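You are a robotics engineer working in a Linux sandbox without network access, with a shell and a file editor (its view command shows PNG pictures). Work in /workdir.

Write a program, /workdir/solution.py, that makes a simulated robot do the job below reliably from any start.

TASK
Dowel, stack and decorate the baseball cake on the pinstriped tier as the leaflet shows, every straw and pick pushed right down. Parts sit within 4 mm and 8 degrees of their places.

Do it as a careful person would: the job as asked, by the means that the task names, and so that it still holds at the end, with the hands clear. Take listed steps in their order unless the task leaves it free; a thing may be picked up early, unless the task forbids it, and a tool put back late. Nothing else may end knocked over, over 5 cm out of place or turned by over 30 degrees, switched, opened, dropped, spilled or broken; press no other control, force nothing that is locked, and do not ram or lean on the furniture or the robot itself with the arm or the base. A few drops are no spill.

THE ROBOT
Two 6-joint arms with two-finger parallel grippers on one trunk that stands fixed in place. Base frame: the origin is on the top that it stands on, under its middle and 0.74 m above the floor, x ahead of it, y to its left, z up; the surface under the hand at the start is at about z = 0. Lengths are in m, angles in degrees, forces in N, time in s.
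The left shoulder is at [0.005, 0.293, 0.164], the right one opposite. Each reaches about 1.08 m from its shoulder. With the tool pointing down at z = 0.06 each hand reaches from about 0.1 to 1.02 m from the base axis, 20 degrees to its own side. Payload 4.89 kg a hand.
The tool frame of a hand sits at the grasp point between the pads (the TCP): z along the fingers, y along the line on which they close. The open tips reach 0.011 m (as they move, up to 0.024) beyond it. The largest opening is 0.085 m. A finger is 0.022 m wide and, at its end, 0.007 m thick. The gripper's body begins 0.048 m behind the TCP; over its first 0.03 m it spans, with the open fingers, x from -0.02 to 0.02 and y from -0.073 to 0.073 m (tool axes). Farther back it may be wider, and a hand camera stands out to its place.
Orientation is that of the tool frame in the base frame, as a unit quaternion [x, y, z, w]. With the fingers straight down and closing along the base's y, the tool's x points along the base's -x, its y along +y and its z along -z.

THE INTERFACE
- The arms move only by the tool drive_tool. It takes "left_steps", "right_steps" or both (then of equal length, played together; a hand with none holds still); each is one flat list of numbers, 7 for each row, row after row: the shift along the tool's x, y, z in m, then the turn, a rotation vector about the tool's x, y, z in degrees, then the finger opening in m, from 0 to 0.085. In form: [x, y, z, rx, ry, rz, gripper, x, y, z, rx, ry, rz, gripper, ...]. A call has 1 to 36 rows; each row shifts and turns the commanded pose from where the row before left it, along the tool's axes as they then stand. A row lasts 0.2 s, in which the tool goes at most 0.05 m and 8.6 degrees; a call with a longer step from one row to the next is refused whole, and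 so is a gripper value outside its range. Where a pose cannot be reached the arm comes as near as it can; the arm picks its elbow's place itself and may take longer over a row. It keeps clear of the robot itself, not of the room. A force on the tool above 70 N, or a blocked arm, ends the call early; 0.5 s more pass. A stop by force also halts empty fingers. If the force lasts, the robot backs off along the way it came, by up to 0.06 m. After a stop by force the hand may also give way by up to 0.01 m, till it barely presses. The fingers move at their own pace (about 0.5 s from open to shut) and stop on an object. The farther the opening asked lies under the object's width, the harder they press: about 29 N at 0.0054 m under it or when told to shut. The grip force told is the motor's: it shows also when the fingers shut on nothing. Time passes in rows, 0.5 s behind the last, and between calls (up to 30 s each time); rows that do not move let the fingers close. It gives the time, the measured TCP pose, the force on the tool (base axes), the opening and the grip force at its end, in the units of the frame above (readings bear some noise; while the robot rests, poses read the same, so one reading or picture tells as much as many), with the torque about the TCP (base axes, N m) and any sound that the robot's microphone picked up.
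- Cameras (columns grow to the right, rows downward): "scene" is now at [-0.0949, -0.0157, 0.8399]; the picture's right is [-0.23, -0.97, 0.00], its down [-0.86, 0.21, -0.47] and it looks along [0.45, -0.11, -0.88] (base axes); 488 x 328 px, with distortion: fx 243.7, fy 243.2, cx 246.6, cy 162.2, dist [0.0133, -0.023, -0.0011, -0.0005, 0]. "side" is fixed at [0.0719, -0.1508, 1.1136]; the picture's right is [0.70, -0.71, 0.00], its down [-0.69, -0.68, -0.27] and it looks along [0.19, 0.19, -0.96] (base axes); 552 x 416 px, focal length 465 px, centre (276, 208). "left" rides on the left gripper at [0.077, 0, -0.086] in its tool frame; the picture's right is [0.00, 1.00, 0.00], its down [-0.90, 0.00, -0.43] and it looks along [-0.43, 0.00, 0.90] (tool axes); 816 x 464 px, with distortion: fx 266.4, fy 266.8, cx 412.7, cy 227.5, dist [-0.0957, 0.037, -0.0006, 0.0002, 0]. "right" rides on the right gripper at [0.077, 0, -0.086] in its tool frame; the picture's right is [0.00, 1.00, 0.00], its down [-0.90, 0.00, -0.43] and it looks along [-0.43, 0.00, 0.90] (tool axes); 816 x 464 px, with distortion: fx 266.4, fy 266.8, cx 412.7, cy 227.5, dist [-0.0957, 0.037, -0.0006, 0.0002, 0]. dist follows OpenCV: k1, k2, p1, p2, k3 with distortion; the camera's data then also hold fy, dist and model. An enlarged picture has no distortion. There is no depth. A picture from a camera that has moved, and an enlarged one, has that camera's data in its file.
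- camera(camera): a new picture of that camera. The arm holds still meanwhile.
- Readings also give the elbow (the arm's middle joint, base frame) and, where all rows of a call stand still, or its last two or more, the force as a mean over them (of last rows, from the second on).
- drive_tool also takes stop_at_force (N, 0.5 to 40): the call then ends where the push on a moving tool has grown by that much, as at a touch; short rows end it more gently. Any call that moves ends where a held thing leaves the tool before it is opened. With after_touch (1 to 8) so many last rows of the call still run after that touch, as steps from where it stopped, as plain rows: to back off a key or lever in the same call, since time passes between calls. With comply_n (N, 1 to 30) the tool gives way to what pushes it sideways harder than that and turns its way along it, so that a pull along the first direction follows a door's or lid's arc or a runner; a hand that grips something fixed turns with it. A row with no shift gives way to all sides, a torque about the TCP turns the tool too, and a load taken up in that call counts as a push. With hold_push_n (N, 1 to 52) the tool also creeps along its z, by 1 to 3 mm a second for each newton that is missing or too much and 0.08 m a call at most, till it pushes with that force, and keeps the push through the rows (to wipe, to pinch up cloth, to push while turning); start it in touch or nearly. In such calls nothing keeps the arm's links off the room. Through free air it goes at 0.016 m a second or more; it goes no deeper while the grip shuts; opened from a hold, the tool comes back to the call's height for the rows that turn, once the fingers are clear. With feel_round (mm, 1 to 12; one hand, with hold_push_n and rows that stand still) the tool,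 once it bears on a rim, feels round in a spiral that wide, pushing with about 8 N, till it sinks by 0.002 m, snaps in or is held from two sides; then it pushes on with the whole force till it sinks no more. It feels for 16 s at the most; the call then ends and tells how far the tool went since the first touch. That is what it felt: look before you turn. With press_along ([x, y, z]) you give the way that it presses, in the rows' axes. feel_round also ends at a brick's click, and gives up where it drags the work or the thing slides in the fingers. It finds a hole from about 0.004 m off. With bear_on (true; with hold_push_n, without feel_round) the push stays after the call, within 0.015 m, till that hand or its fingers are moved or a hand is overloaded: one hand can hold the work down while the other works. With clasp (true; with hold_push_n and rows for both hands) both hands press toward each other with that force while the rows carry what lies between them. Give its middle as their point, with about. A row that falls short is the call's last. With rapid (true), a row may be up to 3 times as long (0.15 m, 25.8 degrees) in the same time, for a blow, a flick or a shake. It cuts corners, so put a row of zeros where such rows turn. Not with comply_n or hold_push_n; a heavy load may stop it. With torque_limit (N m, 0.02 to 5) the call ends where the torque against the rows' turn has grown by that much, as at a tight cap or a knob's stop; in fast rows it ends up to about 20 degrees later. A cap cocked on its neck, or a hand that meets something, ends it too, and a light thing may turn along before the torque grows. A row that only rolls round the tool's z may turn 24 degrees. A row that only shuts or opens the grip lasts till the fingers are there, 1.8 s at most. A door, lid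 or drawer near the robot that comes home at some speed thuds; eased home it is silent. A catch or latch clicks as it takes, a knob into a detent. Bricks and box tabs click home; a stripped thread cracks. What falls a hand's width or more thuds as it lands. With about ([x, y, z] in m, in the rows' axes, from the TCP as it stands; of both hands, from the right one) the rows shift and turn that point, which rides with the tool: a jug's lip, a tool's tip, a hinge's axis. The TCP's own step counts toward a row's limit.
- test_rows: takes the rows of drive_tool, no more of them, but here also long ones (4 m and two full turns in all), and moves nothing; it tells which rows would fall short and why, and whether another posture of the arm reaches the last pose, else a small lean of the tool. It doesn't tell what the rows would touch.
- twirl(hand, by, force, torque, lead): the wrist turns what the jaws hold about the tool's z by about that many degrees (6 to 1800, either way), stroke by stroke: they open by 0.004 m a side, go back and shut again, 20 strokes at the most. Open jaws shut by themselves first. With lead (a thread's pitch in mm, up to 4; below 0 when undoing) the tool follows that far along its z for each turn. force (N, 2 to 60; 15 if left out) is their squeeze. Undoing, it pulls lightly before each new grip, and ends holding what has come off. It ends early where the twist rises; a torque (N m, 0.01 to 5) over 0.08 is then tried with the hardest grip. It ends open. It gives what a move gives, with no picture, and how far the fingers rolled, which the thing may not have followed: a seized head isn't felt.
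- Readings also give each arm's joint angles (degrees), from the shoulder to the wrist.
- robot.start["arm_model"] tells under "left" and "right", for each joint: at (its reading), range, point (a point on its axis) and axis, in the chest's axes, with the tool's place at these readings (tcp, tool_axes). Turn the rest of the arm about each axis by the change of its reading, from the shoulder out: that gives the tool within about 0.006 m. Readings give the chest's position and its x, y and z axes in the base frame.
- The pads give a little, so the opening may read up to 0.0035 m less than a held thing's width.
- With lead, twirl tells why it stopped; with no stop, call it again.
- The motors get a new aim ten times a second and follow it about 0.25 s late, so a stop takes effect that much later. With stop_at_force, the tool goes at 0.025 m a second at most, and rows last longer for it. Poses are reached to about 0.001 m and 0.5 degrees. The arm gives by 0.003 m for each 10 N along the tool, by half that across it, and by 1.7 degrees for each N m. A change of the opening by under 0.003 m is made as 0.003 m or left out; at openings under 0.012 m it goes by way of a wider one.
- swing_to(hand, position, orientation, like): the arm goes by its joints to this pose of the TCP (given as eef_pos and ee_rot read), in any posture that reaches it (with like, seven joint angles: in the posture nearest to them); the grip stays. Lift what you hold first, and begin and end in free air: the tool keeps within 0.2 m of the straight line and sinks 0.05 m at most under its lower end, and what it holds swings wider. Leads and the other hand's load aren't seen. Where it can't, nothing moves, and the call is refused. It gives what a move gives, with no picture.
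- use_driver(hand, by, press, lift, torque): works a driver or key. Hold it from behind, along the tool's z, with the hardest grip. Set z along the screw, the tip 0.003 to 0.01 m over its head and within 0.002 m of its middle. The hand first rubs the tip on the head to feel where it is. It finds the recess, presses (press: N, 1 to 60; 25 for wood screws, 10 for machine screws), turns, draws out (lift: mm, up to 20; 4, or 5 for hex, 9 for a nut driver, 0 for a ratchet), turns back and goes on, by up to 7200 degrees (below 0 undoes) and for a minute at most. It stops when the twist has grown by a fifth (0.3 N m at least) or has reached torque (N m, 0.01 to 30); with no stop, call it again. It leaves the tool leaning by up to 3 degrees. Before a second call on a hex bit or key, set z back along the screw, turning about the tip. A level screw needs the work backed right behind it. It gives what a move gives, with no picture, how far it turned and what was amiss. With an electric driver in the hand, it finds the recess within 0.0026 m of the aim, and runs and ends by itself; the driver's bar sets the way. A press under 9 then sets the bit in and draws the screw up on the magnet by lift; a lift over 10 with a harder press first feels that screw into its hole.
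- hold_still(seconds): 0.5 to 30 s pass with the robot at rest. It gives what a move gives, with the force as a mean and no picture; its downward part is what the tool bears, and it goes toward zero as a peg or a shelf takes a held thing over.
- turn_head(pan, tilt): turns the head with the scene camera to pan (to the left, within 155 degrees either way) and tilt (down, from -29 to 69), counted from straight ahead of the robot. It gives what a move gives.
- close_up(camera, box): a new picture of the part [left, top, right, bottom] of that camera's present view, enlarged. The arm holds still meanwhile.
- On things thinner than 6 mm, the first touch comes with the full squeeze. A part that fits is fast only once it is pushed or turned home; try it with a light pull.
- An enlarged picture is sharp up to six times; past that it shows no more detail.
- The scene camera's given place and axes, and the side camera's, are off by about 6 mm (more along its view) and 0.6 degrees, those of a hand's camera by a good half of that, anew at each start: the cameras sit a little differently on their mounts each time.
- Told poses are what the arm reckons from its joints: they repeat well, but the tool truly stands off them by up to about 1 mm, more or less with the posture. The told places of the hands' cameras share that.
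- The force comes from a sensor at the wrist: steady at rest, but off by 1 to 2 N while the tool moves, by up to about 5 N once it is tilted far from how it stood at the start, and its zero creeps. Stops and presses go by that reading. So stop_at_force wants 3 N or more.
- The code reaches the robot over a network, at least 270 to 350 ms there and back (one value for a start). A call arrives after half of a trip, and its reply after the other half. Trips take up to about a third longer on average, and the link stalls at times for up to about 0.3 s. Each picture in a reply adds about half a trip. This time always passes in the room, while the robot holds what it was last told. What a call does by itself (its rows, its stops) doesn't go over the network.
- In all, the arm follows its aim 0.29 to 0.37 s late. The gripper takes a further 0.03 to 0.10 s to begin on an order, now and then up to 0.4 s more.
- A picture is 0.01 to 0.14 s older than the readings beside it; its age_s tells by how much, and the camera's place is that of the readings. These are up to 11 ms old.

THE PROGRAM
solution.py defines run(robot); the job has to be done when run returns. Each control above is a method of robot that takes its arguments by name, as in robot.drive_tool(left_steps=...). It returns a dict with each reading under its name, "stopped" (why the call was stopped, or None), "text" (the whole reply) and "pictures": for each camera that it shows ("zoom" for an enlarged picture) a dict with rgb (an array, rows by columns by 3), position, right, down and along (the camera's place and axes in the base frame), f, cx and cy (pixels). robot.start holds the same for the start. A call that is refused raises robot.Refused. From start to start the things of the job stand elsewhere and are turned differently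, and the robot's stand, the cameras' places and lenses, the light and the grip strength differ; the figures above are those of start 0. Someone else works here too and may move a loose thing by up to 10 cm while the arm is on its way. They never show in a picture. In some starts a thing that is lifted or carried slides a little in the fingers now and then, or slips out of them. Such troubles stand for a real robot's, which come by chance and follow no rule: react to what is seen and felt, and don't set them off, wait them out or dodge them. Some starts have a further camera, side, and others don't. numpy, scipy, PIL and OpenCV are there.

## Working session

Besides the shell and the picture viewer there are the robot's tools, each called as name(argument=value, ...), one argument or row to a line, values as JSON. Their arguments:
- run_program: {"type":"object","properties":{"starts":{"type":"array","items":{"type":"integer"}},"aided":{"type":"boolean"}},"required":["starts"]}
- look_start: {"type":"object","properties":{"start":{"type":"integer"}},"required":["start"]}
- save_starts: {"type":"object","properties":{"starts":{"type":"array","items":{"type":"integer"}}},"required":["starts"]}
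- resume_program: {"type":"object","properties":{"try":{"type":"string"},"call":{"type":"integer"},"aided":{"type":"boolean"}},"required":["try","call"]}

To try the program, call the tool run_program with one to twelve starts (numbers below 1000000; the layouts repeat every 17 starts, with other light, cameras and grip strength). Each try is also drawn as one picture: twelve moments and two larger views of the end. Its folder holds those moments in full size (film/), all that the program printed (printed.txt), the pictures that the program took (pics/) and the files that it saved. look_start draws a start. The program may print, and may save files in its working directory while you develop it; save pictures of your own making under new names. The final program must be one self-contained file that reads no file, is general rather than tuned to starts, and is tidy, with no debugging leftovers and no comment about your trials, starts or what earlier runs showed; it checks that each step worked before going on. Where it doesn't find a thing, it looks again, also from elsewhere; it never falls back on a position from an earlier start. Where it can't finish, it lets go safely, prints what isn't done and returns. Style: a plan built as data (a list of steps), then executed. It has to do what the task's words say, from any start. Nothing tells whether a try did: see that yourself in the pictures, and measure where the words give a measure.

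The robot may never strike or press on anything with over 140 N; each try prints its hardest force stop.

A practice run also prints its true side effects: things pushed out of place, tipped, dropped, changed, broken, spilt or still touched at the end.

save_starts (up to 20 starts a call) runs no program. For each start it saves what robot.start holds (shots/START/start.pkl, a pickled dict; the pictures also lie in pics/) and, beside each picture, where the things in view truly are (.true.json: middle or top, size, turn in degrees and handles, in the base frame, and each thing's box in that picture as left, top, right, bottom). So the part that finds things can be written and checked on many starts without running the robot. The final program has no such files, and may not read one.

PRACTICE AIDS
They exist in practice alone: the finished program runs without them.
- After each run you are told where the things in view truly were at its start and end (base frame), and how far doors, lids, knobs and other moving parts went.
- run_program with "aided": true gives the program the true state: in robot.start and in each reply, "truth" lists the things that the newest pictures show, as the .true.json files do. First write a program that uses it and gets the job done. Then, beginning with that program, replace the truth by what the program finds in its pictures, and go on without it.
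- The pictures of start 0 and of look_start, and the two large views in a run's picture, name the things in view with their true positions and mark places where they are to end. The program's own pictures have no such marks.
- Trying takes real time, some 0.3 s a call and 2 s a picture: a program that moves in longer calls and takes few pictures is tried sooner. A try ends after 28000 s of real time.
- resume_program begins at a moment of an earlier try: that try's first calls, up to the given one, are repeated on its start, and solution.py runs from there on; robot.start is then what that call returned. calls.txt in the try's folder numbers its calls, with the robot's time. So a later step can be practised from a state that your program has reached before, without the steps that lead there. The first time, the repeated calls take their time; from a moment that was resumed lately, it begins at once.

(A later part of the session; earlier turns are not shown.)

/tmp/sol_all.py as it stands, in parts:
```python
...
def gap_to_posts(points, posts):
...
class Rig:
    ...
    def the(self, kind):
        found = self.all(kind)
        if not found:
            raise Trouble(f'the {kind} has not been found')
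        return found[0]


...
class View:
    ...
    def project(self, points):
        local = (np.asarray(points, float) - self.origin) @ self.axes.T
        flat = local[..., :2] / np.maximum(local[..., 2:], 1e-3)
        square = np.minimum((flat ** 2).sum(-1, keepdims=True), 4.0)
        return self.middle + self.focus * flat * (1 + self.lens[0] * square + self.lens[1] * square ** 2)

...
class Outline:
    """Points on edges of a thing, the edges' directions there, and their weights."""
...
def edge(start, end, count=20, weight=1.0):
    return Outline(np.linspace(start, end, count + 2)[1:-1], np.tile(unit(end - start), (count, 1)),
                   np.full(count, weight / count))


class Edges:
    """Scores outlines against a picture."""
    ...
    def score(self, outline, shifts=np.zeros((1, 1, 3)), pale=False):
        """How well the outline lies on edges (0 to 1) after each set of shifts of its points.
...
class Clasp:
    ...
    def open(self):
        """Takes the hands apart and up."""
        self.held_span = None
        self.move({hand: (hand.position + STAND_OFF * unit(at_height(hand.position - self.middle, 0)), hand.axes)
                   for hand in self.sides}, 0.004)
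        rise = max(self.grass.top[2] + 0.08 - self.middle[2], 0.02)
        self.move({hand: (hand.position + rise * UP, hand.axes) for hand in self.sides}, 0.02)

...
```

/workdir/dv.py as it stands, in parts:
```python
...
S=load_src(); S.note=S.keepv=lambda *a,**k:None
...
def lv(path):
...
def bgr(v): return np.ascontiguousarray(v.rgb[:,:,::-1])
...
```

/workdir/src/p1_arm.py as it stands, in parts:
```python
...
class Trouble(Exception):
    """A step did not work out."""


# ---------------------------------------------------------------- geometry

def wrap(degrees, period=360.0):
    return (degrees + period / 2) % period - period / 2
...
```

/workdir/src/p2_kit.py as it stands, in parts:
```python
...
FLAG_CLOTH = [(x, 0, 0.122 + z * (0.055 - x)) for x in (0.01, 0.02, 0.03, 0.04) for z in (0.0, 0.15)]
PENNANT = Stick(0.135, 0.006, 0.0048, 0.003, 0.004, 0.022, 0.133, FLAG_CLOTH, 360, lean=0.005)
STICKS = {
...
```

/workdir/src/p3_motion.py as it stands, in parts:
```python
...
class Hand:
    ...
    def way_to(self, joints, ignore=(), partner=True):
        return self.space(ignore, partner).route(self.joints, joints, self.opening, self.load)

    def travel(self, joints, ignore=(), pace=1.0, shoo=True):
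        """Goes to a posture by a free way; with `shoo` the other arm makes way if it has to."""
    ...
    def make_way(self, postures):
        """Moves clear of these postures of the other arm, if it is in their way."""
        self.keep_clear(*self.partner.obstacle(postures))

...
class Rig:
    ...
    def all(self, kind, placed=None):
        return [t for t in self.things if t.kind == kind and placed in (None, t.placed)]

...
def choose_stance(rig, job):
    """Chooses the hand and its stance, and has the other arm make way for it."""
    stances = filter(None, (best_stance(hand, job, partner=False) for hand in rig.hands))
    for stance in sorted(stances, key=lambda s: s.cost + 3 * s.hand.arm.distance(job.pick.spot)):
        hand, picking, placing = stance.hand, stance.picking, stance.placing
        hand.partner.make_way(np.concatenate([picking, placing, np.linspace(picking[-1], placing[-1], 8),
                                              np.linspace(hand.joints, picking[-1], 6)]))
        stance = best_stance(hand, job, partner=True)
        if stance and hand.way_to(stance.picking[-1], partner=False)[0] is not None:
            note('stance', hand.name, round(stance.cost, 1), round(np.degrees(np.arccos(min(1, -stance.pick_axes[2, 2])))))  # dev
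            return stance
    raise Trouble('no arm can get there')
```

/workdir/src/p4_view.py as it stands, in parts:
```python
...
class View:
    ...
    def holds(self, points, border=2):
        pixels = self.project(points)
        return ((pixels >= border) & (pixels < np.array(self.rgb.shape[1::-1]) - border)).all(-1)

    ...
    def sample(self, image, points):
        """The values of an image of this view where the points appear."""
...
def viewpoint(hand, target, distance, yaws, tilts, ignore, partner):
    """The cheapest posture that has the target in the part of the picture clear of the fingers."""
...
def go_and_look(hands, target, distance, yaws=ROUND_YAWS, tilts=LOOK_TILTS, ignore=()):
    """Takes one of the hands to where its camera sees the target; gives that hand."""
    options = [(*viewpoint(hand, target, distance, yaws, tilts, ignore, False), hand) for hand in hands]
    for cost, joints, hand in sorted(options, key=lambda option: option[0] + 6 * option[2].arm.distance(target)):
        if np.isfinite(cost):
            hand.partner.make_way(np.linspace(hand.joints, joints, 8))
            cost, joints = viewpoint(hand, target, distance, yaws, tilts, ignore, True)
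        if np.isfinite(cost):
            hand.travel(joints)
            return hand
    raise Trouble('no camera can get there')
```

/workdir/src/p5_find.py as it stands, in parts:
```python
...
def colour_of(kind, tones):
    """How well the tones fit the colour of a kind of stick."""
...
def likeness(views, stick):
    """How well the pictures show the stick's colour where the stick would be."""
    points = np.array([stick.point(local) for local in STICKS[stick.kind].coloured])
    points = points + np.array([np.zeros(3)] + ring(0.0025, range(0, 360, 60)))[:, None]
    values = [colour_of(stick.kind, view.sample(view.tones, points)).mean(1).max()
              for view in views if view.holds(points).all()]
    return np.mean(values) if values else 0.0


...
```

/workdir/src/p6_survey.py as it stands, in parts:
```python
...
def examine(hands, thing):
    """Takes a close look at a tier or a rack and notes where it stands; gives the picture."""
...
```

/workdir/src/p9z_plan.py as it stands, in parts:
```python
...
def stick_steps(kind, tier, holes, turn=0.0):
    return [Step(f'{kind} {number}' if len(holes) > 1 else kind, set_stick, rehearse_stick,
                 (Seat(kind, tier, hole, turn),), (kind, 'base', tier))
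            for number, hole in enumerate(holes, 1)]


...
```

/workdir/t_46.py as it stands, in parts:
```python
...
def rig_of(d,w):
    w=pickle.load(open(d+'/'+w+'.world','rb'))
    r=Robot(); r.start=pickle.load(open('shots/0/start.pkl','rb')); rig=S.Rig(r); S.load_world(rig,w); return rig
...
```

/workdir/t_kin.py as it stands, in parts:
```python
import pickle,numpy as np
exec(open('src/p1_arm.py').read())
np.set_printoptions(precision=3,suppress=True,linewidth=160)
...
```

```bash
cd /workdir; cat src/p8_grass.py src/p9_ball.py
```

```text
# ---------------------------------------------------------------- the grass tier

CLASP_OPENING, CLASP_HEIGHT, CLASP_PUSH, STAND_OFF = 0.07, 0.031, 8.0, 0.012
CLASP_LEANS = (22, 26, 30, 38, 46, -12, -22)
CARRY_HEIGHT = 0.218
ROD_DITHER = [np.zeros(3)] + ring(0.0035, range(0, 360, 60)) + ring(0.0065, range(30, 390, 40))


@dataclass(frozen=True)
class Side:
    """How one hand's open fingers lie against the grass tier."""
    azimuth: float
    lean: float         # outward; above 0 with the camera on the inside, else on the outside

    def pose(self, foot, twist=0.0, stand_off=0.0):
        sine, cosine = np.sin(np.radians(abs(self.lean))), np.cos(np.radians(self.lean))
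        reach, azimuth = finger_reach(CLASP_OPENING), self.azimuth + twist
        radius = np.sqrt(GRASS_RADIUS ** 2 - CLASP_OPENING ** 2 / 4) + reach * sine + 0.011 * cosine - 0.004
        height = CLASP_HEIGHT + reach * cosine - 0.011 * sine
        return (foot + (radius + stand_off) * toward(azimuth) + height * UP,
                fingers_down(azimuth + 180 * (self.lean > 0), self.lean))

    def postures(self, arm, stations):
        return arm.solve(*map(np.array, zip(*(self.pose(*station) for station in stations))))


def clasp_stations(start, goal, twist):
    """The tier's way as (foot, twist, stand-off of the hands)."""
    high = [at_height(foot, CARRY_HEIGHT) for foot in (start, goal)]
    return [(start, 0, STAND_OFF), (start, 0, 0), (start + 0.09 * UP, 0, STAND_OFF),
            *((high[0] + share * (high[1] - high[0]), share * twist, 0) for share in np.linspace(0, 1, 5)),
            (goal + 0.05 * UP, twist, STAND_OFF), (goal, twist, 0), (goal, twist, STAND_OFF)]


def crowding(gap):
    """The cost of tight gaps; inf if one is too tight."""
    cost = ((np.maximum(0.015 - gap, 0) / 0.005) ** 2).sum(-1)
    return np.where((gap < LEAST_GAP + 0.0005).any(-1), np.inf, cost)


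def plan_clasp(rig, grass, goal, twist):
    """The best way to carry the tier between both hands, as (cost, sides, twist), or None."""
    stations, options = clasp_stations(grass.foot, goal, twist), []
    for hand, offset in zip(rig.hands, (0, 180)):
        sides = [Side(azimuth + offset, lean) for azimuth in range(0, 360, 6) for lean in CLASP_LEANS]
        joints = np.array([side.postures(hand.arm, stations) for side in sides])
        fluent = np.flatnonzero(abs(np.diff(joints, axis=1)).max((1, 2)) < 60)
        space = hand.space([grass], partner=False)
        gap = space.gaps(joints[fluent].reshape(-1, 6), CLASP_OPENING).reshape(-1, len(stations), LOAD + 1).min(1)
        gap[:, HOUSING] = np.minimum(gap[:, HOUSING], space.shoulder_gap(hand.joints[0], joints[fluent, -1, 0]))
        cost = crowding(gap) + np.maximum(25 - joints[fluent, :, 2].min(1), 0) / 5
        options.append([(c + 3 * (sides[i].lean < 0) + abs(abs(sides[i].lean) - 36) / 20, sides[i], joints[i])
                        for c, i in zip(cost, fluent) if np.isfinite(c)])
    pairs = [(a, b) for a, b in itertools.product(*options)
             if b[1].azimuth - a[1].azimuth == 180 and max(a[1].lean, b[1].lean) > 0]
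    best = None
    for a, b in sorted(pairs, key=lambda pair: pair[0][0] + pair[1][0]):
        if best and best[0] <= a[0] + b[0]:
            break
        bodies = [hand.arm.body(option[2], CLASP_OPENING)[:2] for hand, option in zip(rig.hands, (a, b))]
        gap = gap_between(*bodies[0], *bodies[1]).min()
        cost = a[0] + b[0] + (max(0.03 - gap, 0) / 0.01) ** 2
        if gap > 0.008 and (best is None or cost < best[0]):
            best = (cost, (a[1], b[1]), twist)
    return best


def best_clasp(rig):
    """The cost, the hands' sides and the turn for stacking the grass tier."""
    grass, base = rig.the('grass'), rig.the('base')
    least = wrap(base.yaw - grass.yaw, 120)
    plans = [plan_clasp(rig, grass, base.top, twist)
             for twist in (least, least - 120 * np.sign(least)) if abs(twist) < 95]
    return min(filter(None, plans), key=lambda plan: plan[0] + abs(plan[2]) / 20, default=(np.inf, None, 0))


def rehearse_grass(rig):
    grass, base = rig.the('grass'), rig.the('base')
    cost = 0.0 if grass.placed else best_clasp(rig)[0]
    grass.foot, grass.yaw, grass.on = base.top, base.yaw, base
    return cost


class Clasp:
    """Both hands, with the grass tier between their open fingers."""

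    def __init__(self, rig, sides):
        self.rig, self.sides, self.grass = rig, dict(zip(rig.hands, sides)), rig.the('grass')
        self.eye = min(rig.hands, key=lambda hand: abs(self.sides[hand].lean - 28))
        self.held_span = None

    middle = property(lambda self: (self.rig.left.position + self.rig.right.position) / 2)
    span = property(lambda self: apart(self.rig.left.position, self.rig.right.position))
    force = property(lambda self: self.rig.left.force + self.rig.right.force)

    @property
    def firm(self):
        left, right = self.rig.hands
        return (left.force - right.force) @ unit(left.position - right.position) / 2 > 0.75 * CLASP_PUSH

    def poses(self, rise, stand_off):
        return {hand: side.pose(self.grass.foot + rise * UP, 0, stand_off) for hand, side in self.sides.items()}

    def move(self, poses, step, **options):
        """Takes each hand straight to its pose."""
        for _ in range(4):
            way = max(np.linalg.norm(position - hand.position) for hand, (position, _) in poses.items())
            shares = np.r_[eased(np.array([0, way / step + 1e-6])), 1, 1]
            stopped = self.rig.drive({hand: hand.between(*pose, shares) for hand, pose in poses.items()},
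                                     **options)
            self.eye.check(stopped)
            if not stopped:
                return

    def sight(self):
        """Notes where the tier stands, by a picture from between the fingers."""
        view = close_up(self.eye, self.grass.top, 0.07)
        keepv(view, 'clasp')  # dev
        seen = fit_tier(view, self.grass, 0.007)
        if seen is None:
            raise Trouble('the grass tier is not where it was')
        note('grass', ((seen.foot - self.grass.foot) * 1000).round(1), round(seen.yaw - self.grass.yaw, 1))  # dev
        self.grass.foot = seen.foot

    def sight_held(self):
        """Notes how far the held tier has sunk and turned between the hands; tells whether it was seen."""
        view = close_up(self.eye, self.grass.top - 0.008 * UP, 0.06)
        keepv(view, 'held_grass')  # dev
        seen = fit_squeezed_grass(view, self.grass)
        if seen:
            note('held', ((seen.foot - self.grass.foot) * 1000).round(1), round(seen.yaw - self.grass.yaw, 1), seen.foot, round(seen.yaw, 1), brief(tr(self.rig, 'grass')))  # dev
            self.grass.foot, self.grass.yaw = at_height(self.grass.foot, seen.foot[2]), seen.yaw
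        return seen is not None

    def reach(self):
        """Brings the hands above the tier."""
        above = {hand: hand.arm.solve(*pose)[0] for hand, pose in self.poses(0.09, STAND_OFF).items()}
        first, second = sorted(above, key=lambda hand: -hand.arm.distance(self.grass.foot))
        for hand in above:
            hand.opening = CLASP_OPENING
        second.make_way(np.linspace(first.joints, above[first], 8))
        first.travel(above[first])
        if second.way_to(above[second])[1] < -0.005:
            first.make_way(densely(second.way_to(above[second], partner=False)[0] or [above[second]] * 2)[::-3])
            second.travel(above[second])
            first.travel(above[first], shoo=False)
        else:
            second.travel(above[second], shoo=False)

    def close(self):
        """Lowers the hands beside the tier and presses them against it."""
        self.sight()
        self.move(self.poses(0, STAND_OFF), 0.004, stop_at_force=5)
        self.sight()
        self.move(self.poses(0, 0.002), 0.002)
        if not self.press():
            raise Trouble('the hands find nothing between them')
        self.held_span = self.span

    def press(self):
        """Lets the hands press on the spot till they hold firmly; tells whether they do."""
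        for _ in range(3):
            self.play(np.zeros(3), 0.0, np.zeros(12))
            if self.firm:
                return True
        return False

    def open(self):
        """Takes the hands apart and up."""
        self.held_span = None
        self.move({hand: (hand.position + STAND_OFF * unit(at_height(hand.position - self.middle, 0)), hand.axes)
                   for hand in self.sides}, 0.004)
        rise = max(self.grass.top[2] + 0.08 - self.middle[2], 0.02)
        self.move({hand: (hand.position + rise * UP, hand.axes) for hand in self.sides}, 0.02)

    def play(self, shift, twist, parts):
        """One call that shifts and turns the tier in these parts, with both hands pressing on it."""
        rig, grass, steps = self.rig, self.grass, {}
        for hand in rig.hands:
            axes, rows = hand.axes, []
            for part in parts:
                rows += [*(axes.T @ shift * part), *(axes.T @ UP * twist * part), CLASP_OPENING]
                axes = turn('z', twist * part) @ axes
            steps[f'{hand.name}_steps'] = np.round(rows, 6).tolist()
        about = rig.right.axes.T @ (grass.foot + CLASP_HEIGHT * UP - rig.right.position)
        before, axes = self.middle, self.eye.axes
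        stopped = rig.call('drive_tool', **steps, about=about.tolist(), clasp=True,
                           hold_push_n=CLASP_PUSH)['stopped']
        turned = heading((self.eye.axes @ axes.T)[:, 0])
        grass.foot = self.middle + turn('z', turned) @ (grass.foot - before)
        grass.yaw += turned
        note('carry', (stopped or '')[:30], grass.foot, round(self.span * 1000, 1), rig.left.force, rig.right.force)  # dev
        if self.held_span and self.span < self.held_span - 0.008:
            self.note_fall()
        self.eye.check(stopped)
        return stopped

    def note_fall(self):
        base = self.rig.the('base')
        self.held_span = None
        if apart(self.grass.foot, base.foot) < 0.012:
            self.grass.foot, self.grass.on = base.top, base
        else:
            self.grass.foot = at_height(self.grass.foot, 0.0)
        raise Trouble('the grass tier has slipped out')

    def carry(self, foot, yaw=None, step=0.007):
        """Takes the tier straight to this place and yaw, in short legs."""
        for _ in range(30):
            shift, twist = foot - self.grass.foot, 0.0 if yaw is None else yaw - self.grass.yaw
            rows = max(np.linalg.norm(shift) / step, np.hypot(*shift[:2]) / 0.0035, abs(twist) / 1.5, 1e-6)
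            legs = np.ceil(rows / 14)
            parts = np.diff(eased(np.array([0, rows / legs])), prepend=0) / legs
            stopped = self.play(shift, twist, parts)
            if np.hypot(*shift[:2]) > 0.01 and not self.firm:
                self.press()
            if not stopped and legs == 1:
                break
        if np.linalg.norm(foot - self.grass.foot) > 0.006:
            raise Trouble('the hands fall short with the grass tier')

    def lift(self, height, step=0.007):
        self.carry(at_height(self.grass.foot, height), step=step)

    def lower(self, height, step):
        """Goes down in steps, giving way sideways, till something takes the weight; tells whether it did."""
        free, aim = self.force, self.grass.foot.copy()
        while aim[2] > height + 1e-4:
            push = self.force - free
            if np.hypot(*push[:2]) > 2:
                aim += 0.0007 * unit(at_height(push, 0))
            aim[2] = max(aim[2] - step, height)
            self.carry(aim, step=0.004)
            if (self.force - free)[2] > 3.5:
                return True
        return False

    def bring_over(self, foot, yaw):
        """Takes the tier to a place high above this one, checking on the way that it is still held well."""
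        for place, place_yaw in ((self.grass.foot, self.grass.yaw), (foot, yaw)):
            self.carry(at_height(place, CARRY_HEIGHT), place_yaw)
            if not self.sight_held():
                raise Trouble('the grass tier is not seen between the hands')
            if self.grass.foot[2] < CARRY_HEIGHT - 0.004:
                self.lift(CARRY_HEIGHT)

    def thread(self, rod, yaw):
        """Lowers the tier over the rod."""
        for offset in ROD_DITHER:
            self.carry(rod.top + offset + 0.007 * UP, yaw, step=0.003)
            if not self.lower(rod.top[2] - 0.01, 0.0017):
                self.lower(BASE_TOP + 0.026, 0.008)
                if self.grass.foot[2] < BASE_TOP + 0.035:
                    return
            self.lift(rod.top[2] + 0.009, step=0.004)
            self.sight_held()
        raise Trouble('the grass tier does not find the rod')

    def land(self, height, yaw):
        """Sets the tier down, softly, from a little above."""
        if self.sight_held():
            self.carry(at_height(self.grass.foot, height + 0.006), yaw, step=0.004)
        self.lower(height - 0.004, 0.0013)
        self.grass.foot = at_height(self.grass.foot, height)

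    def put_back(self, start):
        if apart(self.grass.foot, start.foot) > 0.01:
            self.lift(CARRY_HEIGHT + 0.01)
            self.carry(at_height(start.foot, CARRY_HEIGHT + 0.01), start.yaw)
        self.lift(min(self.grass.foot[2], start.foot[2] + 0.03))
        self.land(start.foot[2], start.yaw)


def sits_right(tier, base, period):
    return (tier.placed and apart(tier.foot, base.foot) < 0.005
            and abs(wrap(tier.yaw - base.yaw, period)) < 5)


def move_grass(rig):
    """Carries the grass tier onto the base tier, or only turns it if it is there already."""
    grass, base, rod = rig.the('grass'), rig.the('base'), rig.the('rod')
    _, sides, twist = best_clasp(rig)
    if sides is None:
        raise Trouble('the hands cannot both get at the grass tier')
    note(sides, twist)  # dev
    clasp, yaw = Clasp(rig, sides), grass.yaw + twist
    clasp.reach()
    start = replace(grass)
    try:
        clasp.close()
        clasp.lift(start.foot[2] + 0.012, step=0.003)
        if not grass.placed:
            clasp.bring_over(rod.foot, yaw)
            clasp.thread(rod, yaw)
        clasp.land(BASE_TOP, yaw)
        grass.on = base
    except Trouble:
        if clasp.held_span:
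            clasp.put_back(start)
        raise
    finally:
        clasp.open()


def stack_grass(rig):
    grass, base = rig.the('grass'), rig.the('base')
    examine(rig.hands, grass)
    if not sits_right(grass, base, 120):
        move_grass(rig)
        examine(rig.hands, grass)
    note('stacked', (grass.foot - base.foot)[:2] * 1000, wrap(grass.yaw - base.yaw, 120), brief(tr(rig, 'grass', 'pinstr')))  # dev
    if not sits_right(grass, base, 120):
        raise Trouble('the grass tier does not sit right')


# ---------------------------------------------------------------- the ball

BALL_OPENING, BALL_PINCH, BALL_SQUEEZE = 0.085, 0.0765, 9.0
BALL_GRIP, BALL_LOOK = 0.024, 0.07      # from the ball's middle back to the TCP


def ball_job(rig):
    ball, grass, rod = rig.the('ball'), rig.the('grass'), rig.the('rod')
    pick = Visit(ball.foot + BALL_MIDDLE * UP, CARRY_HEIGHT, BALL_OPENING, [ball.top], [ball], back=BALL_GRIP)
    place = Visit(at_height(rod.foot, grass.top[2] + BALL_MIDDLE), CARRY_HEIGHT - grass.top[2], BALL_OPENING,
                  [], [ball], back=BALL_GRIP)
    return Job(pick, place, turns=[rig.the('base').yaw - ball.yaw], tilts=(0, 6, -6, 11, -11), tilt_axis='x')


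def rehearse_ball(rig):
    ball, grass = rig.the('ball'), rig.the('grass')
    cost = 0.0 if ball.placed else least_cost(rig, ball_job(rig))
    ball.foot, ball.yaw, ball.on = grass.top, rig.the('base').yaw, grass
    return cost


def behind(top, axes, distance):
    """The TCP's place at this distance from the middle of a ball with this top."""
    return top + (BALL_MIDDLE - BALL_TOP) * UP - distance * axes[:, 2]


def sight_rod(stance):
    """Where the rod's top is, as seen from the pose from which the hand will also see the ball's top."""
    hand, axes, rod = stance.hand, stance.place_axes, stance.hand.rig.the('rod')
    hand.travel(stance.placing[-1])
    try:
        hand.go(behind(rod.top, axes, BALL_LOOK), axes, step=0.005, stop_at_force=5)
        view = close_up(hand, [rod.top, rod.top - 0.03 * UP], 0.025)
    finally:
        hand.rise(0.04)
    seen, score = fit_stick(view, rod)
    keepv(view, 'rod_top')  # dev
    note('rod', round(score, 2), ((seen.foot - rod.foot) * 1000).round(1))  # dev
    if score < 0.2:
        raise Trouble('the rod is not where it was')
    return seen.top


def sight_ball(hand, ball):
    view = close_up(hand, ball.top, 0.03)
    keepv(view, 'pre_ball')  # dev
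    seen = fit_tier(view, ball, 0.006)
    if seen is None:
        raise Trouble('the ball is not where it was')
    note('ball', ((seen.foot - ball.foot) * 1000).round(1))  # dev
    ball.foot = seen.foot


def pinch_ball(hand, axes, ball):
    """Centres the ball between the fingers, works them well down its sides and shuts them gently."""
    hand.feel(behind(ball.top, axes, BALL_GRIP - 0.006), axes)
    hand.go(hand.position - 0.001 * axes[:, 2])
    hand.grip(BALL_PINCH + 0.0025)
    hand.grip(BALL_OPENING)
    across = at_height(axes[:, 1], 0)
    ball.foot = ball.foot + across * ((hand.position - ball.foot - BALL_MIDDLE * UP) @ axes[:, 1]) / (across @ across)
    hand.feel(behind(ball.top, axes, BALL_GRIP - 0.01), axes, force=9)
    hand.grip(BALL_PINCH)
    note('pinch', (axes.T @ (hand.position - ball.foot - BALL_MIDDLE * UP) * 1000).round(1), hand.width, hand.squeeze)  # dev
    if hand.squeeze < BALL_SQUEEZE:
        hand.grip(BALL_PINCH - 0.003)
        note('pinch', hand.width, hand.squeeze)  # dev
    if not hand.gripping:
        raise Trouble('the fingers have missed the ball')


def take_ball(stance):
    """Takes the ball, which is wider than the fingers open, above its widest part and lifts it straight up."""
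    hand, axes, ball = stance.hand, stance.pick_axes, stance.hand.rig.the('ball')
    hand.travel(stance.picking[1])
    try:
        sight_ball(hand, ball)
        hand.go(behind(ball.top, axes, BALL_LOOK), axes, step=0.005, stop_at_force=4)
        sight_ball(hand, ball)
        hand.go(behind(ball.top, axes, BALL_GRIP + 0.012), axes, step=0.003, stop_at_force=4)
        pinch_ball(hand, axes, ball)
        hand.take(ball)
        hand.rise(0.03, step=0.004)
        hand.rise(CARRY_HEIGHT - 0.03, step=0.012)
    except Trouble:
        if not (hand.held and hand.gripping):
            hand.release(BALL_OPENING)
            hand.go(at_height(hand.position, max(hand.position[2], 0.16)))
        raise


def thread_ball(hand, axes, rod_top, seat):
    """Lowers the held ball over the rod till it sits at the height `seat`."""
    for offset in ROD_DITHER:
        level = rod_top + offset - axes @ hand.hold
        touched = (hand.feel(level + 0.008 * UP, axes, step=0.003)
                   or hand.feel(level - 0.008 * UP, axes, step=0.0008))
        note('thread', touched, ((hand.position - level) * 1000).round(1), hand.squeeze)  # dev
        if not touched:
            hand.feel(level + (seat - rod_top[2] - 0.004) * UP, axes, force=4)
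            note('seat', hand.held_foot, hand.squeeze, hand.force)  # dev
            if hand.held_foot[2] < seat + 0.012:
                return
        hand.go(level + 0.014 * UP, step=0.004)
    raise Trouble('the ball does not find the rod')


def leave_ball(hand):
    hand.release(BALL_OPENING)
    hand.go(hand.position - 0.07 * hand.axes[:, 2], step=0.012)


def return_ball(stance):
    """Sets the held ball down where it stood."""
    hand, spot = stance.hand, stance.job.pick.tcp(stance.pick_axes)
    if apart(hand.position, spot) > 0.015:
        hand.go(at_height(hand.position, spot[2] + CARRY_HEIGHT), step=0.008)
        hand.travel(stance.picking[-1], pace=0.4)
    hand.go(at_height(hand.position, spot[2] + 0.015), step=0.012)
    hand.feel(at_height(hand.position, spot[2] - 0.005))
    leave_ball(hand)


def stack_ball(rig):
    ball, grass, base = rig.the('ball'), rig.the('grass'), rig.the('base')
    if not ball.placed:
        examine(rig.hands, ball)
        stance = choose_stance(rig, ball_job(rig))
        hand = stance.hand
        hand.opening = BALL_OPENING
        rod_top = sight_rod(stance)
        try:
            take_ball(stance)
            hand.travel(stance.placing[-1], pace=0.4)
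            thread_ball(hand, stance.place_axes, rod_top, grass.top[2])
        except Trouble:
            if hand.held and hand.gripping:
                return_ball(stance)
            raise
        ball.foot, ball.yaw, ball.on = at_height(hand.held_foot, grass.top[2]), base.yaw, grass
        leave_ball(hand)
    examine(rig.hands, ball)
    note('stacked', (ball.foot - base.foot)[:2] * 1000, wrap(ball.yaw - base.yaw), brief(tr(rig, 'baseball', 'pinstr')))  # dev
    if apart(ball.foot, base.foot) > 0.006 or abs(wrap(ball.yaw - base.yaw)) > 7:
        raise Trouble('the ball does not sit right')
```

```bash
cd /workdir; cat src/p9m_room.py src/p9z_plan.py src/dev.py; cat dv.py t_46.py t_leaf.py
```

```text
# ---------------------------------------------------------------- making room

BOARD_RADIUS, PUSH_RADIUS, PUSH_HEIGHT, PUSH_OPENING = 0.123, 0.131, 0.0275, 0.03
TOO_TIGHT = 16


def rehearse(rig, steps, spot):
    """The costs of as many of the steps in a row as the arms could do with the cake at this spot."""
    base, saved = rig.the('base'), [replace(thing) for thing in rig.things]
    rig.shift(base, replace(base, foot=spot))
    costs = list(itertools.takewhile(lambda cost: cost < TOO_TIGHT,
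                                     (step.rehearse(rig, *step.arguments) for step in steps)))
    for thing, was in zip(rig.things, saved):
        vars(thing).update(vars(was))
    return costs


def way_is_free(rig, spot):
    """Whether the cake's board can slide straight to this spot."""
    base, room = rig.the('base'), rig.room
    posts = [p for thing in rig.things if thing not in (base, *rig.riders(base)) for p in thing.posts()]
    way = np.linspace(base.foot, spot, 12) + 0.005 * UP
    gaps = np.minimum.reduce([gap_to_posts(way, posts + MAST + [hand.arm.column() for hand in rig.hands]),
                              room.leaflet_foot - way[:, 0], way[:, 1] - room.right_wall,
                              room.neighbour - way[:, 1]]) - BOARD_RADIUS
    return gaps.min() > min(0.008, gaps[0] - 0.001)


def push_job(rig, spot):
    """The fingers stand behind the board, leaning away from the cake."""
    base = rig.the('base')
    behind_board = -(PUSH_RADIUS + 0.014) * unit(spot - base.foot)
    return Job(Visit(base.foot + behind_board + 0.042 * UP, 0.16, PUSH_OPENING, []),
               Visit(spot + behind_board + 0.042 * UP, 0.16, PUSH_OPENING, [], [base, *rig.riders(base)]),
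               [heading(behind_board)], [0], tilts=(-6,))


def slide_cake(rig, spot):
    base = rig.the('base')
    way, stance = unit(spot - base.foot), choose_stance(rig, push_job(rig, spot))
    hand, axes, start = stance.hand, stance.pick_axes, stance.job.pick.spot
    hand.opening = PUSH_OPENING
    hand.travel(stance.picking[-1])
    try:
        hand.go(start, axes, step=0.008, stop_at_force=6)
        hand.go(at_height(start, PUSH_HEIGHT), axes, step=0.002, stop_at_force=4)
        if hand.position[2] > PUSH_HEIGHT + 0.003:
            raise Trouble('the fingers do not get down beside the board')
        hand.go(at_height(spot - PUSH_RADIUS * way, PUSH_HEIGHT), axes, step=0.003, stop_at_force=18)
    except Trouble:
        rig.barred_ways.append(way)
        raise
    finally:
        pushed = max((hand.position - base.foot) @ way + PUSH_RADIUS, 0)
        note('pushed', pushed, hand.force, hand.position)  # dev
        rig.shift(base, replace(base, foot=base.foot + pushed * way))
        hand.go(hand.position - 0.014 * way * (pushed > 0) + 0.005 * UP, step=0.005)
        hand.rise(stance.job.place.rise)
    examine(rig.hands, base)


def make_room(rig, steps):
    """If the cake stands too near a shoulder for the next step, slides it to where most steps can be done."""
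    foot = rig.the('base').foot
    if rehearse(rig, steps[:1], foot):
        return
    ticks = np.arange(-0.165, 0.17, 0.015)
    shifts = [np.array([x, y, 0]) for x in ticks for y in ticks if 0.02 < np.hypot(x, y) < 0.17]
    spots = [foot + shift for shift in shifts if all(unit(shift) @ way < 0.995 for way in rig.barred_ways)]
    merits = [(sum(TOO_TIGHT + 4 - cost for cost in rehearse(rig, steps, spot)) - 200 * apart(spot, foot), spot)
              for spot in spots if way_is_free(rig, spot) and least_cost(rig, push_job(rig, spot)) < TOO_TIGHT]
    merit, spot = max(merits, key=lambda pair: pair[0], default=(-np.inf, foot))
    note('room', len(merits), merit, spot - foot)  # dev
    if merit > -200 * apart(spot, foot):
        slide_cake(rig, spot)


# ---------------------------------------------------------------- the plan

@dataclass
class Step:
    name: str
    perform: callable
    rehearse: callable = None
    arguments: tuple = ()
    concerns: tuple = ()        # what is looked at anew before another attempt
    attempts: int = 4


def stick_steps(kind, tier, holes, turn=0.0):
    return [Step(f'{kind} {number}' if len(holes) > 1 else kind, set_stick, rehearse_stick,
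                 (Seat(kind, tier, hole, turn),), (kind, 'base', tier))
            for number, hole in enumerate(holes, 1)]


PLAN = [
    Step('finding the parts', find_things, attempts=2),
    Step('checking the cameras', check_cameras),
    Step('measuring the parts', measure_things),
    *stick_steps('long straw', 'base', STRAW_HOLES),
    *stick_steps('rod', 'base', [np.zeros(3)]),
    Step('grass tier', stack_grass, rehearse_grass, concerns=('base',), attempts=8),
    *stick_steps('short straw', 'grass', GRASS_HOLES),
    Step('ball', stack_ball, rehearse_ball, concerns=('base',), attempts=8),
    *stick_steps('candle', 'base', CANDLE_HOLES),
    *stick_steps('red pennant', 'base', PENNANT_HOLES[:1], -90),
    *stick_steps('yellow pennant', 'base', PENNANT_HOLES[1:], 90),
    *stick_steps('star', 'ball', [np.zeros(3)], 90),
]


def let_go(rig):
    """Sets down whatever a hand still holds, on what lies under it."""
    for hand in rig.hands:
        if hand.held and hand.gripping:
            hand.feel(at_height(hand.position, 0.03), step=0.002)
        if hand.held:
            hand.release(min(hand.width + 0.02, 0.085))
            hand.rise(0.05)


def review(rig, kinds):
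    """Looks anew at these tiers, and at the racks of these sticks."""
    for kind in dict.fromkeys(kinds):
        things = rig.all(kind) if kind in TOPS else [stick.on for stick in rig.all(kind, placed=False)]
        for thing in things[:1]:
            try:
                examine(rig.hands, thing)
            except Trouble as trouble:
                print(trouble)


def clear_hands(rig):
    """Lets go, and takes any hand that is near the cake up and away."""
    let_go(rig)
    for hand, base in itertools.product(rig.hands, rig.all('base')):
        hand.keep_clear(base.foot + np.outer((0.05, 0.15, 0.25), UP), np.full(3, 0.14))


def achieve(rig, steps):
    """Tries the first of the steps till it has worked; tells whether it has."""
    step = steps[0]
    for attempt in range(step.attempts):
        note('==', step.name)  # dev
        try:
            if attempt:
                let_go(rig)
                review(rig, step.concerns)
            if step.rehearse:
                make_room(rig, steps)
            step.perform(rig, *step.arguments)
            save_world(rig, 'w_' + step.name.replace(' ', '_'))  # dev
            return True
        except Trouble as trouble:
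            print(f'{step.name}: {trouble}')
            note('TROUBLE', trouble)  # dev
    return False


def run(robot):
    rig = Rig(robot)
    DEV['rig'] = rig  # dev
    left_to_do = list(PLAN)
    left_to_do = DEV.get('resume', lambda rig, steps: steps)(rig, left_to_do)  # dev
    while left_to_do and achieve(rig, left_to_do):
        left_to_do.pop(0)
    try:
        clear_hands(rig)
    except Trouble as trouble:
        print(f'clearing the hands: {trouble}')
    print('not done: ' + ', '.join(step.name for step in left_to_do) if left_to_do else 'done')


import pickle, time
np.set_printoptions(precision=4, suppress=True, linewidth=170, legacy='1.25')
DEV = dict(n=0, rig=None, log=None)
def note(*a):
    if DEV['log'] is None: DEV['log'] = open('log.txt', 'w')
    print('%4.0f' % (DEV['rig'].state['time_s'] if DEV['rig'] else 0), *a, file=DEV['log'], flush=True)
def tr(rig, *names):
    t = rig.state.get('truth') or []
    t = t['things'] if isinstance(t, dict) else t
    return [x for x in t if any(n in x['name'] for n in names)]
def brief(ts): return ' '.join('%s%s y%s t%s z%s' % (t['name'][:4], t['centre'], t['yaw'], t['tilt'], t['foot_top_z']) for t in ts)
def keepv(view, name, **more):
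    d = {k: x for k, x in view.__dict__.items() if k not in ('tones', '_logs')}; d['rgb'] = cv2.imencode('.png', view.rgb[:, :, ::-1])[1]
    DEV['n'] += 1
    pickle.dump(dict(view=d, truth=DEV['rig'] and DEV['rig'].state.get('truth'), **more), open('%03d_%s.pkl' % (DEV['n'], name.replace(' ', '_')), 'wb'))
def save_world(rig, name):
    ts = rig.things
    pickle.dump(dict(things=[(t.kind, t.foot, t.yaw, ts.index(t.on) if t.on else None) for t in ts], room=astuple(rig.room), lenses={k: dict(p, rgb=np.array(p['rgb'].shape)) for k, p in rig.lenses.items() if k in ('left', 'right')},
                     hands=[(h.mount, h.grey, h.opening) for h in rig.hands], time=rig.state['time_s']), open(name + '.world', 'wb'))
def load_world(rig, w):
    rig.things = [Thing(k, np.array(f), y) for k, f, y, _ in w['things']]
    for t, x in zip(rig.things, w['things']): t.on = None if x[3] is None else rig.things[x[3]]
    rig.room = Room(*w['room']); rig.lenses = {k: dict(p, rgb=np.zeros(p['rgb'], np.uint8) if p['rgb'].ndim == 1 else p['rgb']) for k, p in w['lenses'].items()}
    for h, x in zip(rig.hands, w['hands']): h.mount, h.grey, h.opening = x
import os,pickle,cv2,numpy as np,glob
G={}
def load_src():
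    src=''.join(open(f).read() for f in sorted(glob.glob('/workdir/src/p[0-9]*.py')))
    import types,sys
    m=types.ModuleType('sol'); sys.modules['sol']=m; open('/tmp/sol_all.py','w').write(src); exec(compile(src,'/tmp/sol_all.py','exec'),m.__dict__); return m
S=load_src(); S.note=S.keepv=lambda *a,**k:None
np.set_printoptions(precision=4,suppress=True,linewidth=170)
def lv(path):
    d=pickle.load(open(path,'rb')); v=S.View.__new__(S.View); v.__dict__.update(d['view']); v.rgb=np.ascontiguousarray(cv2.imdecode(v.rgb,1)[:,:,::-1]); v.extra={k:x for k,x in d.items() if k!='view'}
    if getattr(v,'grey',None) is None:
        v.grey=v.measure_grey()
        if 'first_' not in path and 'glance' not in path:
            h='left' if 'left.pkl' in path else 'right' if 'right.pkl' in path else None
            h=h or ('left' if 'straw' in path or 'rod' in path else 'right')
            f=lv(os.path.dirname(path)+'/first_%s.pkl'%h); v.grey=f.grey
    return v
def bgr(v): return np.ascontiguousarray(v.rgb[:,:,::-1])
from tile import tile
import sim,os
def tw(s):
    w=sim.world(s%17,S.__dict__); return w
def of(w,k): return [t for t in w if t.kind==k]
FIRST=[d for d in sorted(glob.glob('runs/018_start*')+glob.glob('runs/020_start*'))]
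D20=sorted(glob.glob('runs/020_start*'))
def sn(d): return int(d.split('start')[-1])
def mount_of(d):
    f=d+'/mount.pkl'
    if not os.path.exists(f):
        fs=sorted(glob.glob(d+'/cal*.pkl')); h=fs[0].split('_')[-1][:-4]
        pickle.dump((h,S.fit_mount([lv(x) for x in fs+[d+'/first_%s.pkl'%h]],of(tw(sn(d)),'base')[0])),open(f,'wb'))
    return pickle.load(open(f,'rb'))
from dv import *
exec(open('src/dev.py').read().split('def save_world')[1].join(['def save_world','']),S.__dict__)
class Robot:
    class Refused(Exception): pass
def rig_of(d,w):
    w=pickle.load(open(d+'/'+w+'.world','rb'))
    r=Robot(); r.start=pickle.load(open('shots/0/start.pkl','rb')); rig=S.Rig(r); S.load_world(rig,w); return rig
if __name__=='__main__':
    rig=rig_of('runs/038_start46','w_checking_the_cameras'); print(rig.room)
    ball=rig.the('ball'); h=rig.right
    for tilt in S.LOOK_TILTS:
        offset=-S.fingers_down(0,tilt)@(S.CAMERA+0.2*S.CLEAR_RAY)
        visit=S.Visit(ball.top+offset[2]*S.UP,0.0,h.opening,[ball.top],aside=offset[0])
        axes=np.array([S.fingers_down(y,tilt) for y in S.ROUND_YAWS]); J=visit.postures(h.arm,axes)[:,0]
        g=h.space(partner=False).gaps(J,h.opening); i=g.min(1).argmax(); print(tilt,J[i].round(),g[i],h.space().shoulder_gap(h.joints[0],J[i:i+1,0]))
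    print(h.joints)
from t_46 import *
for d in sorted(glob.glob('runs/038_start*')+glob.glob('runs/03[146]_start*')):
    w='w_measuring_the_parts' if os.path.exists(d+'/w_measuring_the_parts.world') else None
    if not w or not glob.glob(d+'/*leaflet*'): continue
    rig=rig_of(d,w); room=rig.room; b=rig.the('base')
    v=lv(glob.glob(d+'/*leaflet*')[0])
    start=np.array([room.leaflet_foot+0.003,b.foot[1]-0.22,0]); ticks=np.arange(0,0.22,0.002); shifts=np.outer(ticks,[0,1,0])[:,None]
    edges=S.Edges(v,start,0.0015)
    for end in ([0.08,0,0.16],):
        sc=edges.score(S.edge(start,start+end,60),shifts)
        print(d[5:],[(round(float(ticks[i]-0.22),3),round(float(sc[i]),2)) for i in S.find_peaks(sc,height=0.04,prominence=0.02)[0]])
```

```bash
cd /workdir; rm -rf /tmp/src_bak9; cp -r src /tmp/src_bak9; python3 - <<'E'
import re
def sub(f,a,b):
    s=open(f).read(); assert s.count(a)==1,(f,a,s.count(a)); open(f,'w').write(s.replace(a,b))
sub('src/p2_kit.py',"0.006, 0.0048, 0.003","0.006, 0.0038, 0.003")
sub('src/p5_find.py','''    values = [colour_of(stick.kind, view.sample(view.tones, points)).mean(1).max()
              for view in views if view.holds(points).all()]
    return np.mean(values) if values else 0.0
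''','''    values = []
    for view in views:
        shown = view.holds(points).all(0)
        if shown.mean() >= 0.5:
            values.append(colour_of(stick.kind, view.sample(view.tones, points[:, shown])).mean(1).max())
    return np.mean(values) if values else 0.0
''')
sub('src/p1_arm.py','''    """A step did not work out."""
''','''    """A step did not work out."""


class OutOfReach(Trouble):
    """No arm has a free posture for it."""
''')
sub('src/p4_view.py','''    """Takes one of the hands to where its camera sees the target; gives that hand."""
    options = [(*viewpoint(hand, target, distance, yaws, tilts, ignore, False), hand) for hand in hands]
    for cost, joints, hand in sorted(options, key=lambda option: option[0] + 6 * option[2].arm.distance(target)):
        if np.isfinite(cost):
            hand.partner.make_way(np.linspace(hand.joints, joints, 8))
            cost, joints = viewpoint(hand, target, distance, yaws, tilts, ignore, True)
        if np.isfinite(cost):
            hand.travel(joints)
            return hand
    raise Trouble('no camera can get there')
''','''    """Takes one of the hands to where its camera sees the target, if need be from farther; gives that hand."""
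    for distance in distance * np.array([1, 1.5, 2.2]):
        options = [(*viewpoint(hand, target, distance, yaws, tilts, ignore, False), hand) for hand in hands]
        for cost, joints, hand in sorted(options, key=lambda o: o[0] + 6 * o[2].arm.distance(target)):
            if np.isfinite(cost):
                hand.partner.make_way(np.linspace(hand.joints, joints, 8))
                cost, joints = viewpoint(hand, target, distance, yaws, tilts, ignore, True)
            if np.isfinite(cost) and hand.way_to(joints, partner=False)[0] is not None:
                hand.travel(joints)
                return hand
    raise OutOfReach('no camera can get there')
''')
sub('src/p3_motion.py',"raise Trouble('no arm can get there')","raise OutOfReach('no arm can get there')")
sub('src/p6_survey.py','''            examine(rig.hands, thing)
        except Trouble:
            rig.mistaken''','''            examine(rig.hands, thing)
        except OutOfReach:
            continue
        except Trouble:
            rig.mistaken''')
sub('src/p9z_plan.py',"concerns=('base',), attempts=8),\n    *stick_steps('short","concerns=('base', 'grass'), attempts=8),\n    *stick_steps('short")
sub('src/p9z_plan.py',"concerns=('base',), attempts=8),\n    *stick_steps('candle","concerns=('base', 'ball'), attempts=8),\n    *stick_steps('candle")
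E
grep -h measured runs/03[1468]_start*/log.txt | sed 's/.*Room/Room/' | python3 -c "
import sys,re
for l in sys.stdin: print([round(float(x),3) for x in re.findall(r'-?\d+\.\d+',l)])"; python3 t_leaf.py; cat sim.py | head -60
```

```text
[-0.532, 0.7, 0.534, -0.163, 0.362]
[-0.936, 0.7, 0.524, -0.497, -0.036]
[-0.532, 0.7, 0.534, -0.163, 0.361]
[-0.621, 0.7, 0.528, -0.23, 0.253]
[-0.537, 0.7, 0.535, -0.102, 0.363]
[-0.931, 0.7, 0.524, -0.497, -0.037]
[-0.524, 0.7, 0.531, -0.161, 0.361]
[-0.728, 0.7, 0.533, -0.238, 0.14]
[-0.941, 0.7, 0.524, -0.524, -0.055]
[-0.632, 0.7, 0.529, -0.193, 0.263]
[-0.626, 0.7, 0.48, -0.192, 0.266]
[-0.577, 0.7, 0.473, -0.132, 0.302]
[-0.539, 0.7, 0.522, -0.128, 0.369]
[-0.572, 0.7, 0.483, -0.14, 0.318]
034_start6 [(-0.134, 0.24), (-0.122, 0.1), (-0.084, 0.15), (-0.064, 0.09), (-0.054, 0.12), (-0.044, 0.05), (-0.032, 0.1), (-0.022, 0.09)]
036_start4 [(-0.056, 0.11), (-0.05, 0.08)]
036_start6 [(-0.134, 0.23), (-0.126, 0.1), (-0.084, 0.16), (-0.064, 0.09), (-0.052, 0.13), (-0.032, 0.11), (-0.024, 0.11)]
038_start36 [(-0.146, 0.19), (-0.098, 0.16), (-0.082, 0.09), (-0.078, 0.09), (-0.07, 0.16), (-0.062, 0.07), (-0.05, 0.09), (-0.04, 0.1)]
038_start37 [(-0.062, 0.06), (-0.056, 0.16), (-0.048, 0.1)]
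038_start38 [(-0.064, 0.07), (-0.056, 0.08), (-0.048, 0.08)]
038_start40 [(-0.13, 0.21), (-0.082, 0.17), (-0.064, 0.1), (-0.052, 0.15), (-0.044, 0.07), (-0.03, 0.1), (-0.022, 0.12), (-0.014, 0.08)]
038_start41 [(-0.064, 0.09), (-0.056, 0.08), (-0.048, 0.07)]
038_start42 [(-0.098, 0.06), (-0.086, 0.12), (-0.04, 0.12), (-0.024, 0.08), (-0.012, 0.11)]
038_start43 [(-0.21, 0.08), (-0.174, 0.06), (-0.14, 0.13), (-0.134, 0.13), (-0.058, 0.09), (-0.046, 0.07)]
038_start44 [(-0.066, 0.08), (-0.058, 0.09), (-0.052, 0.06)]
038_start45 [(-0.196, 0.17), (-0.186, 0.15), (-0.048, 0.1), (-0.04, 0.09), (-0.032, 0.06)]
038_start52 [(-0.174, 0.11), (-0.144, 0.12), (-0.136, 0.09), (-0.104, 0.21), (-0.056, 0.13), (-0.038, 0.08), (-0.026, 0.14), (-0.018, 0.05), (-0.006, 0.07)]
038_start56 [(-0.062, 0.1), (-0.052, 0.07), (-0.006, 0.09)]
"""kinematic stand-in for the robot, and a world built from the truth files"""
import pickle,json,glob,numpy as np
from scipy.spatial.transform import Rotation as _R
np.set_printoptions(precision=3,suppress=True,linewidth=170)
class Fake:
    class Refused(Exception): pass
    def __init__(s,start,Arm):
        s.start=start; s.st={k:v for k,v in start.items() if k!='pictures'}; s.arms={h:Arm(h) for h in('left','right')}; s.rows=0; s.calls=0
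    def drive_tool(s,**k):
        s.calls+=1; n=0
        for h in('left','right'):
            if h+'_steps' not in k: continue
            r=np.array(k[h+'_steps']).reshape(-1,7); assert len(r)<=36; n=len(r)
            p=np.array(s.st[h+'_eef_pos']); R=_R.from_quat(s.st[h+'_ee_rot']).as_matrix()
            for x in r:
                assert np.linalg.norm(x[:3])<=0.05 and np.linalg.norm(x[3:6])<=8.6,x
                p=p+R@x[:3]; R=R@_R.from_rotvec(x[3:6],degrees=True).as_matrix()
            a=s.arms[h]; lo,hi=a.LOW,a.HIGH; a.LOW=lo-4; a.HIGH=hi+4; q=a.solve(p,R)[0]; a.LOW,a.HIGH=lo,hi
            if not np.isfinite(q).all(): print('   !! unreachable',h,p); q=np.delete(s.st[h+'_joint angles'],2)
            s.st[h+'_eef_pos']=p; s.st[h+'_ee_rot']=_R.from_matrix(R).as_quat(); s.st[h+'_joint angles']=np.insert(q,2,0); s.st[h+'_grip_width']=r[-1,6]
        s.rows+=n; s.st['stopped']=None
        return dict(s.st)
def truth(s):
    th={}
    for f in glob.glob(f'/workdir/shots/{s}/pics/*.true.json'):
        for t in json.load(open(f))['things']: th[(t['name'],tuple(t['centre']))]=t
    return list(th.values())
def world(s,G):
    Thing,turn,SLOTS,STICKS=G['Thing'],G['turn'],G['SLOTS'],G['STICKS']
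    th=truth(s); get=lambda n:[t for t in th if t['name']==n]; out=[]
    for n,k in(('pinstriped tier','base'),('grass tier','grass'),('baseball tier','ball')):
        t=get(n)[0]; out.append(Thing(k,np.array([*t['centre'][:2],0.]),t['yaw']-90))
    P=np.array([t['centre'] for n in('long dowel straw','short dowel straw','centre rod') for t in get(n)]); c=P.mean(0); c[2]=0
    r1=Thing('rack',c,get('centre rod')[0]['yaw'])
    C=get('bat candle'); y=C[0]['yaw']
    if len(C)==5: c=np.mean([t['centre'] for t in C],0)-turn('z',y)@np.mean([SLOTS[i] for i in(0,1,2,3,6)],0)
    else: c=np.array(C[0]['centre'])-turn('z',y)@SLOTS[6]
    c[2]=0; r2=Thing('rack',c,y)
    for r,ks in((r1,['long straw']+['short straw']*3+['long straw']*3+['rod']),(r2,['candle']*4+['yellow pennant','star','candle','red pennant'])):
        out.append(r)
        for k,sl in zip(ks,SLOTS): out.append(Thing(k,r.point(sl,STICKS[k].racked),r.yaw+(180 if k in('yellow pennant','star') else 0)))
    return out
```

```bash
cd /workdir; cat > t_leaf.py <<'E'
from t_46 import *
ims=[]
for d in sorted(glob.glob('runs/038_start*')+glob.glob('runs/03[6]_start*')):
    w='w_measuring_the_parts' if os.path.exists(d+'/w_measuring_the_parts.world') else None
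    if not w or not glob.glob(d+'/*leaflet*'): continue
    rig=rig_of(d,w); room=rig.room; b=rig.the('base')
    v=lv(glob.glob(d+'/*leaflet*')[0])
    start=np.array([room.leaflet_foot+0.003,b.foot[1]-0.17,0]); ticks=np.arange(0,0.17,0.002); shifts=np.outer(ticks,[0,1,0])[:,None]
    edges=S.Edges(v,start,0.0015)
    o=S.edge(start,start+[0.08,0,0.16],60)
    posts=[p for t in rig.things for p in t.posts()]
    P=o.points+shifts
    rays=np.linspace(P,P+(v.origin-P)*0.6,30)
    free=S.gap_to_posts(rays,posts).min(0)>0.008
    sc=np.array([edges.score(S.Outline(o.points,o.tangents,o.weights*f+1e-9),s[None])[0]*min(1,2*f.mean()) for s,f in zip(shifts,free)])
    pk=S.find_peaks(sc,height=0.04,prominence=0.02)[0]
    print(d[5:],[(round(float(ticks[i]-0.17),3),round(float(sc[i]),2),round(free[i].mean(),1)) for i in pk][:5])
    im=bgr(v).copy()
    for i in pk[:1]:
        for p in v.project(o.points[::6]+shifts[i]): cv2.circle(im,tuple(p.astype(int)),1,(0,0,255),-1)
    c=v.project(start+[0.04,0.08,0.08]).astype(int); x0=int(np.clip(c[0]-150,0,516)); y0=int(np.clip(c[1]-110,0,244))
    im=cv2.resize(im[y0:y0+220,x0:x0+300],None,fx=1.3,fy=1.3); cv2.putText(im,d[9:],(3,14),0,0.5,(0,0,0),1); ims.append(im)
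cv2.imwrite('v/a.png',np.vstack([np.hstack((ims+[ims[0]*0]*4)[i:i+4]) for i in range(0,len(ims),4)]))
E
python3 t_leaf.py
```

```text
036_start4 [(-0.056, 0.15, np.float64(1.0)), (-0.05, 0.1, np.float64(1.0))]
036_start6 [(-0.134, 0.29, np.float64(1.0)), (-0.122, 0.11, np.float64(1.0)), (-0.084, 0.17, np.float64(1.0)), (-0.066, 0.09, np.float64(1.0)), (-0.052, 0.14, np.float64(1.0))]
038_start36 [(-0.146, 0.23, np.float64(1.0)), (-0.098, 0.16, np.float64(1.0)), (-0.082, 0.09, np.float64(1.0)), (-0.078, 0.09, np.float64(1.0)), (-0.07, 0.16, np.float64(1.0))]
038_start37 [(-0.056, 0.24, np.float64(1.0)), (-0.048, 0.13, np.float64(1.0)), (-0.008, 0.12, np.float64(1.0))]
038_start38 [(-0.056, 0.13, np.float64(1.0)), (-0.048, 0.1, np.float64(1.0))]
038_start40 [(-0.13, 0.26, np.float64(1.0)), (-0.122, 0.13, np.float64(1.0)), (-0.082, 0.18, np.float64(1.0)), (-0.064, 0.1, np.float64(1.0)), (-0.06, 0.1, np.float64(1.0))]
038_start41 [(-0.064, 0.08, np.float64(1.0)), (-0.056, 0.13, np.float64(1.0)), (-0.048, 0.08, np.float64(1.0))]
038_start42 [(-0.098, 0.05, np.float64(1.0)), (-0.086, 0.17, np.float64(1.0)), (-0.04, 0.13, np.float64(1.0)), (-0.024, 0.08, np.float64(1.0)), (-0.012, 0.12, np.float64(1.0))]
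038_start43 [(-0.14, 0.15, np.float64(1.0)), (-0.134, 0.15, np.float64(1.0)), (-0.058, 0.16, np.float64(1.0)), (-0.046, 0.1, np.float64(1.0))]
038_start44 [(-0.06, 0.15, np.float64(1.0)), (-0.052, 0.08, np.float64(1.0)), (-0.012, 0.09, np.float64(1.0))]
038_start45 [(-0.048, 0.09, np.float64(1.0)), (-0.04, 0.15, np.float64(1.0)), (-0.032, 0.09, np.float64(1.0))]
038_start52 [(-0.142, 0.13, np.float64(1.0)), (-0.136, 0.1, np.float64(1.0)), (-0.104, 0.26, np.float64(1.0)), (-0.056, 0.14, np.float64(1.0)), (-0.038, 0.08, np.float64(1.0))]
038_start56 [(-0.062, 0.16, np.float64(1.0)), (-0.052, 0.1, np.float64(1.0)), (-0.016, 0.08, np.float64(1.0))]
```

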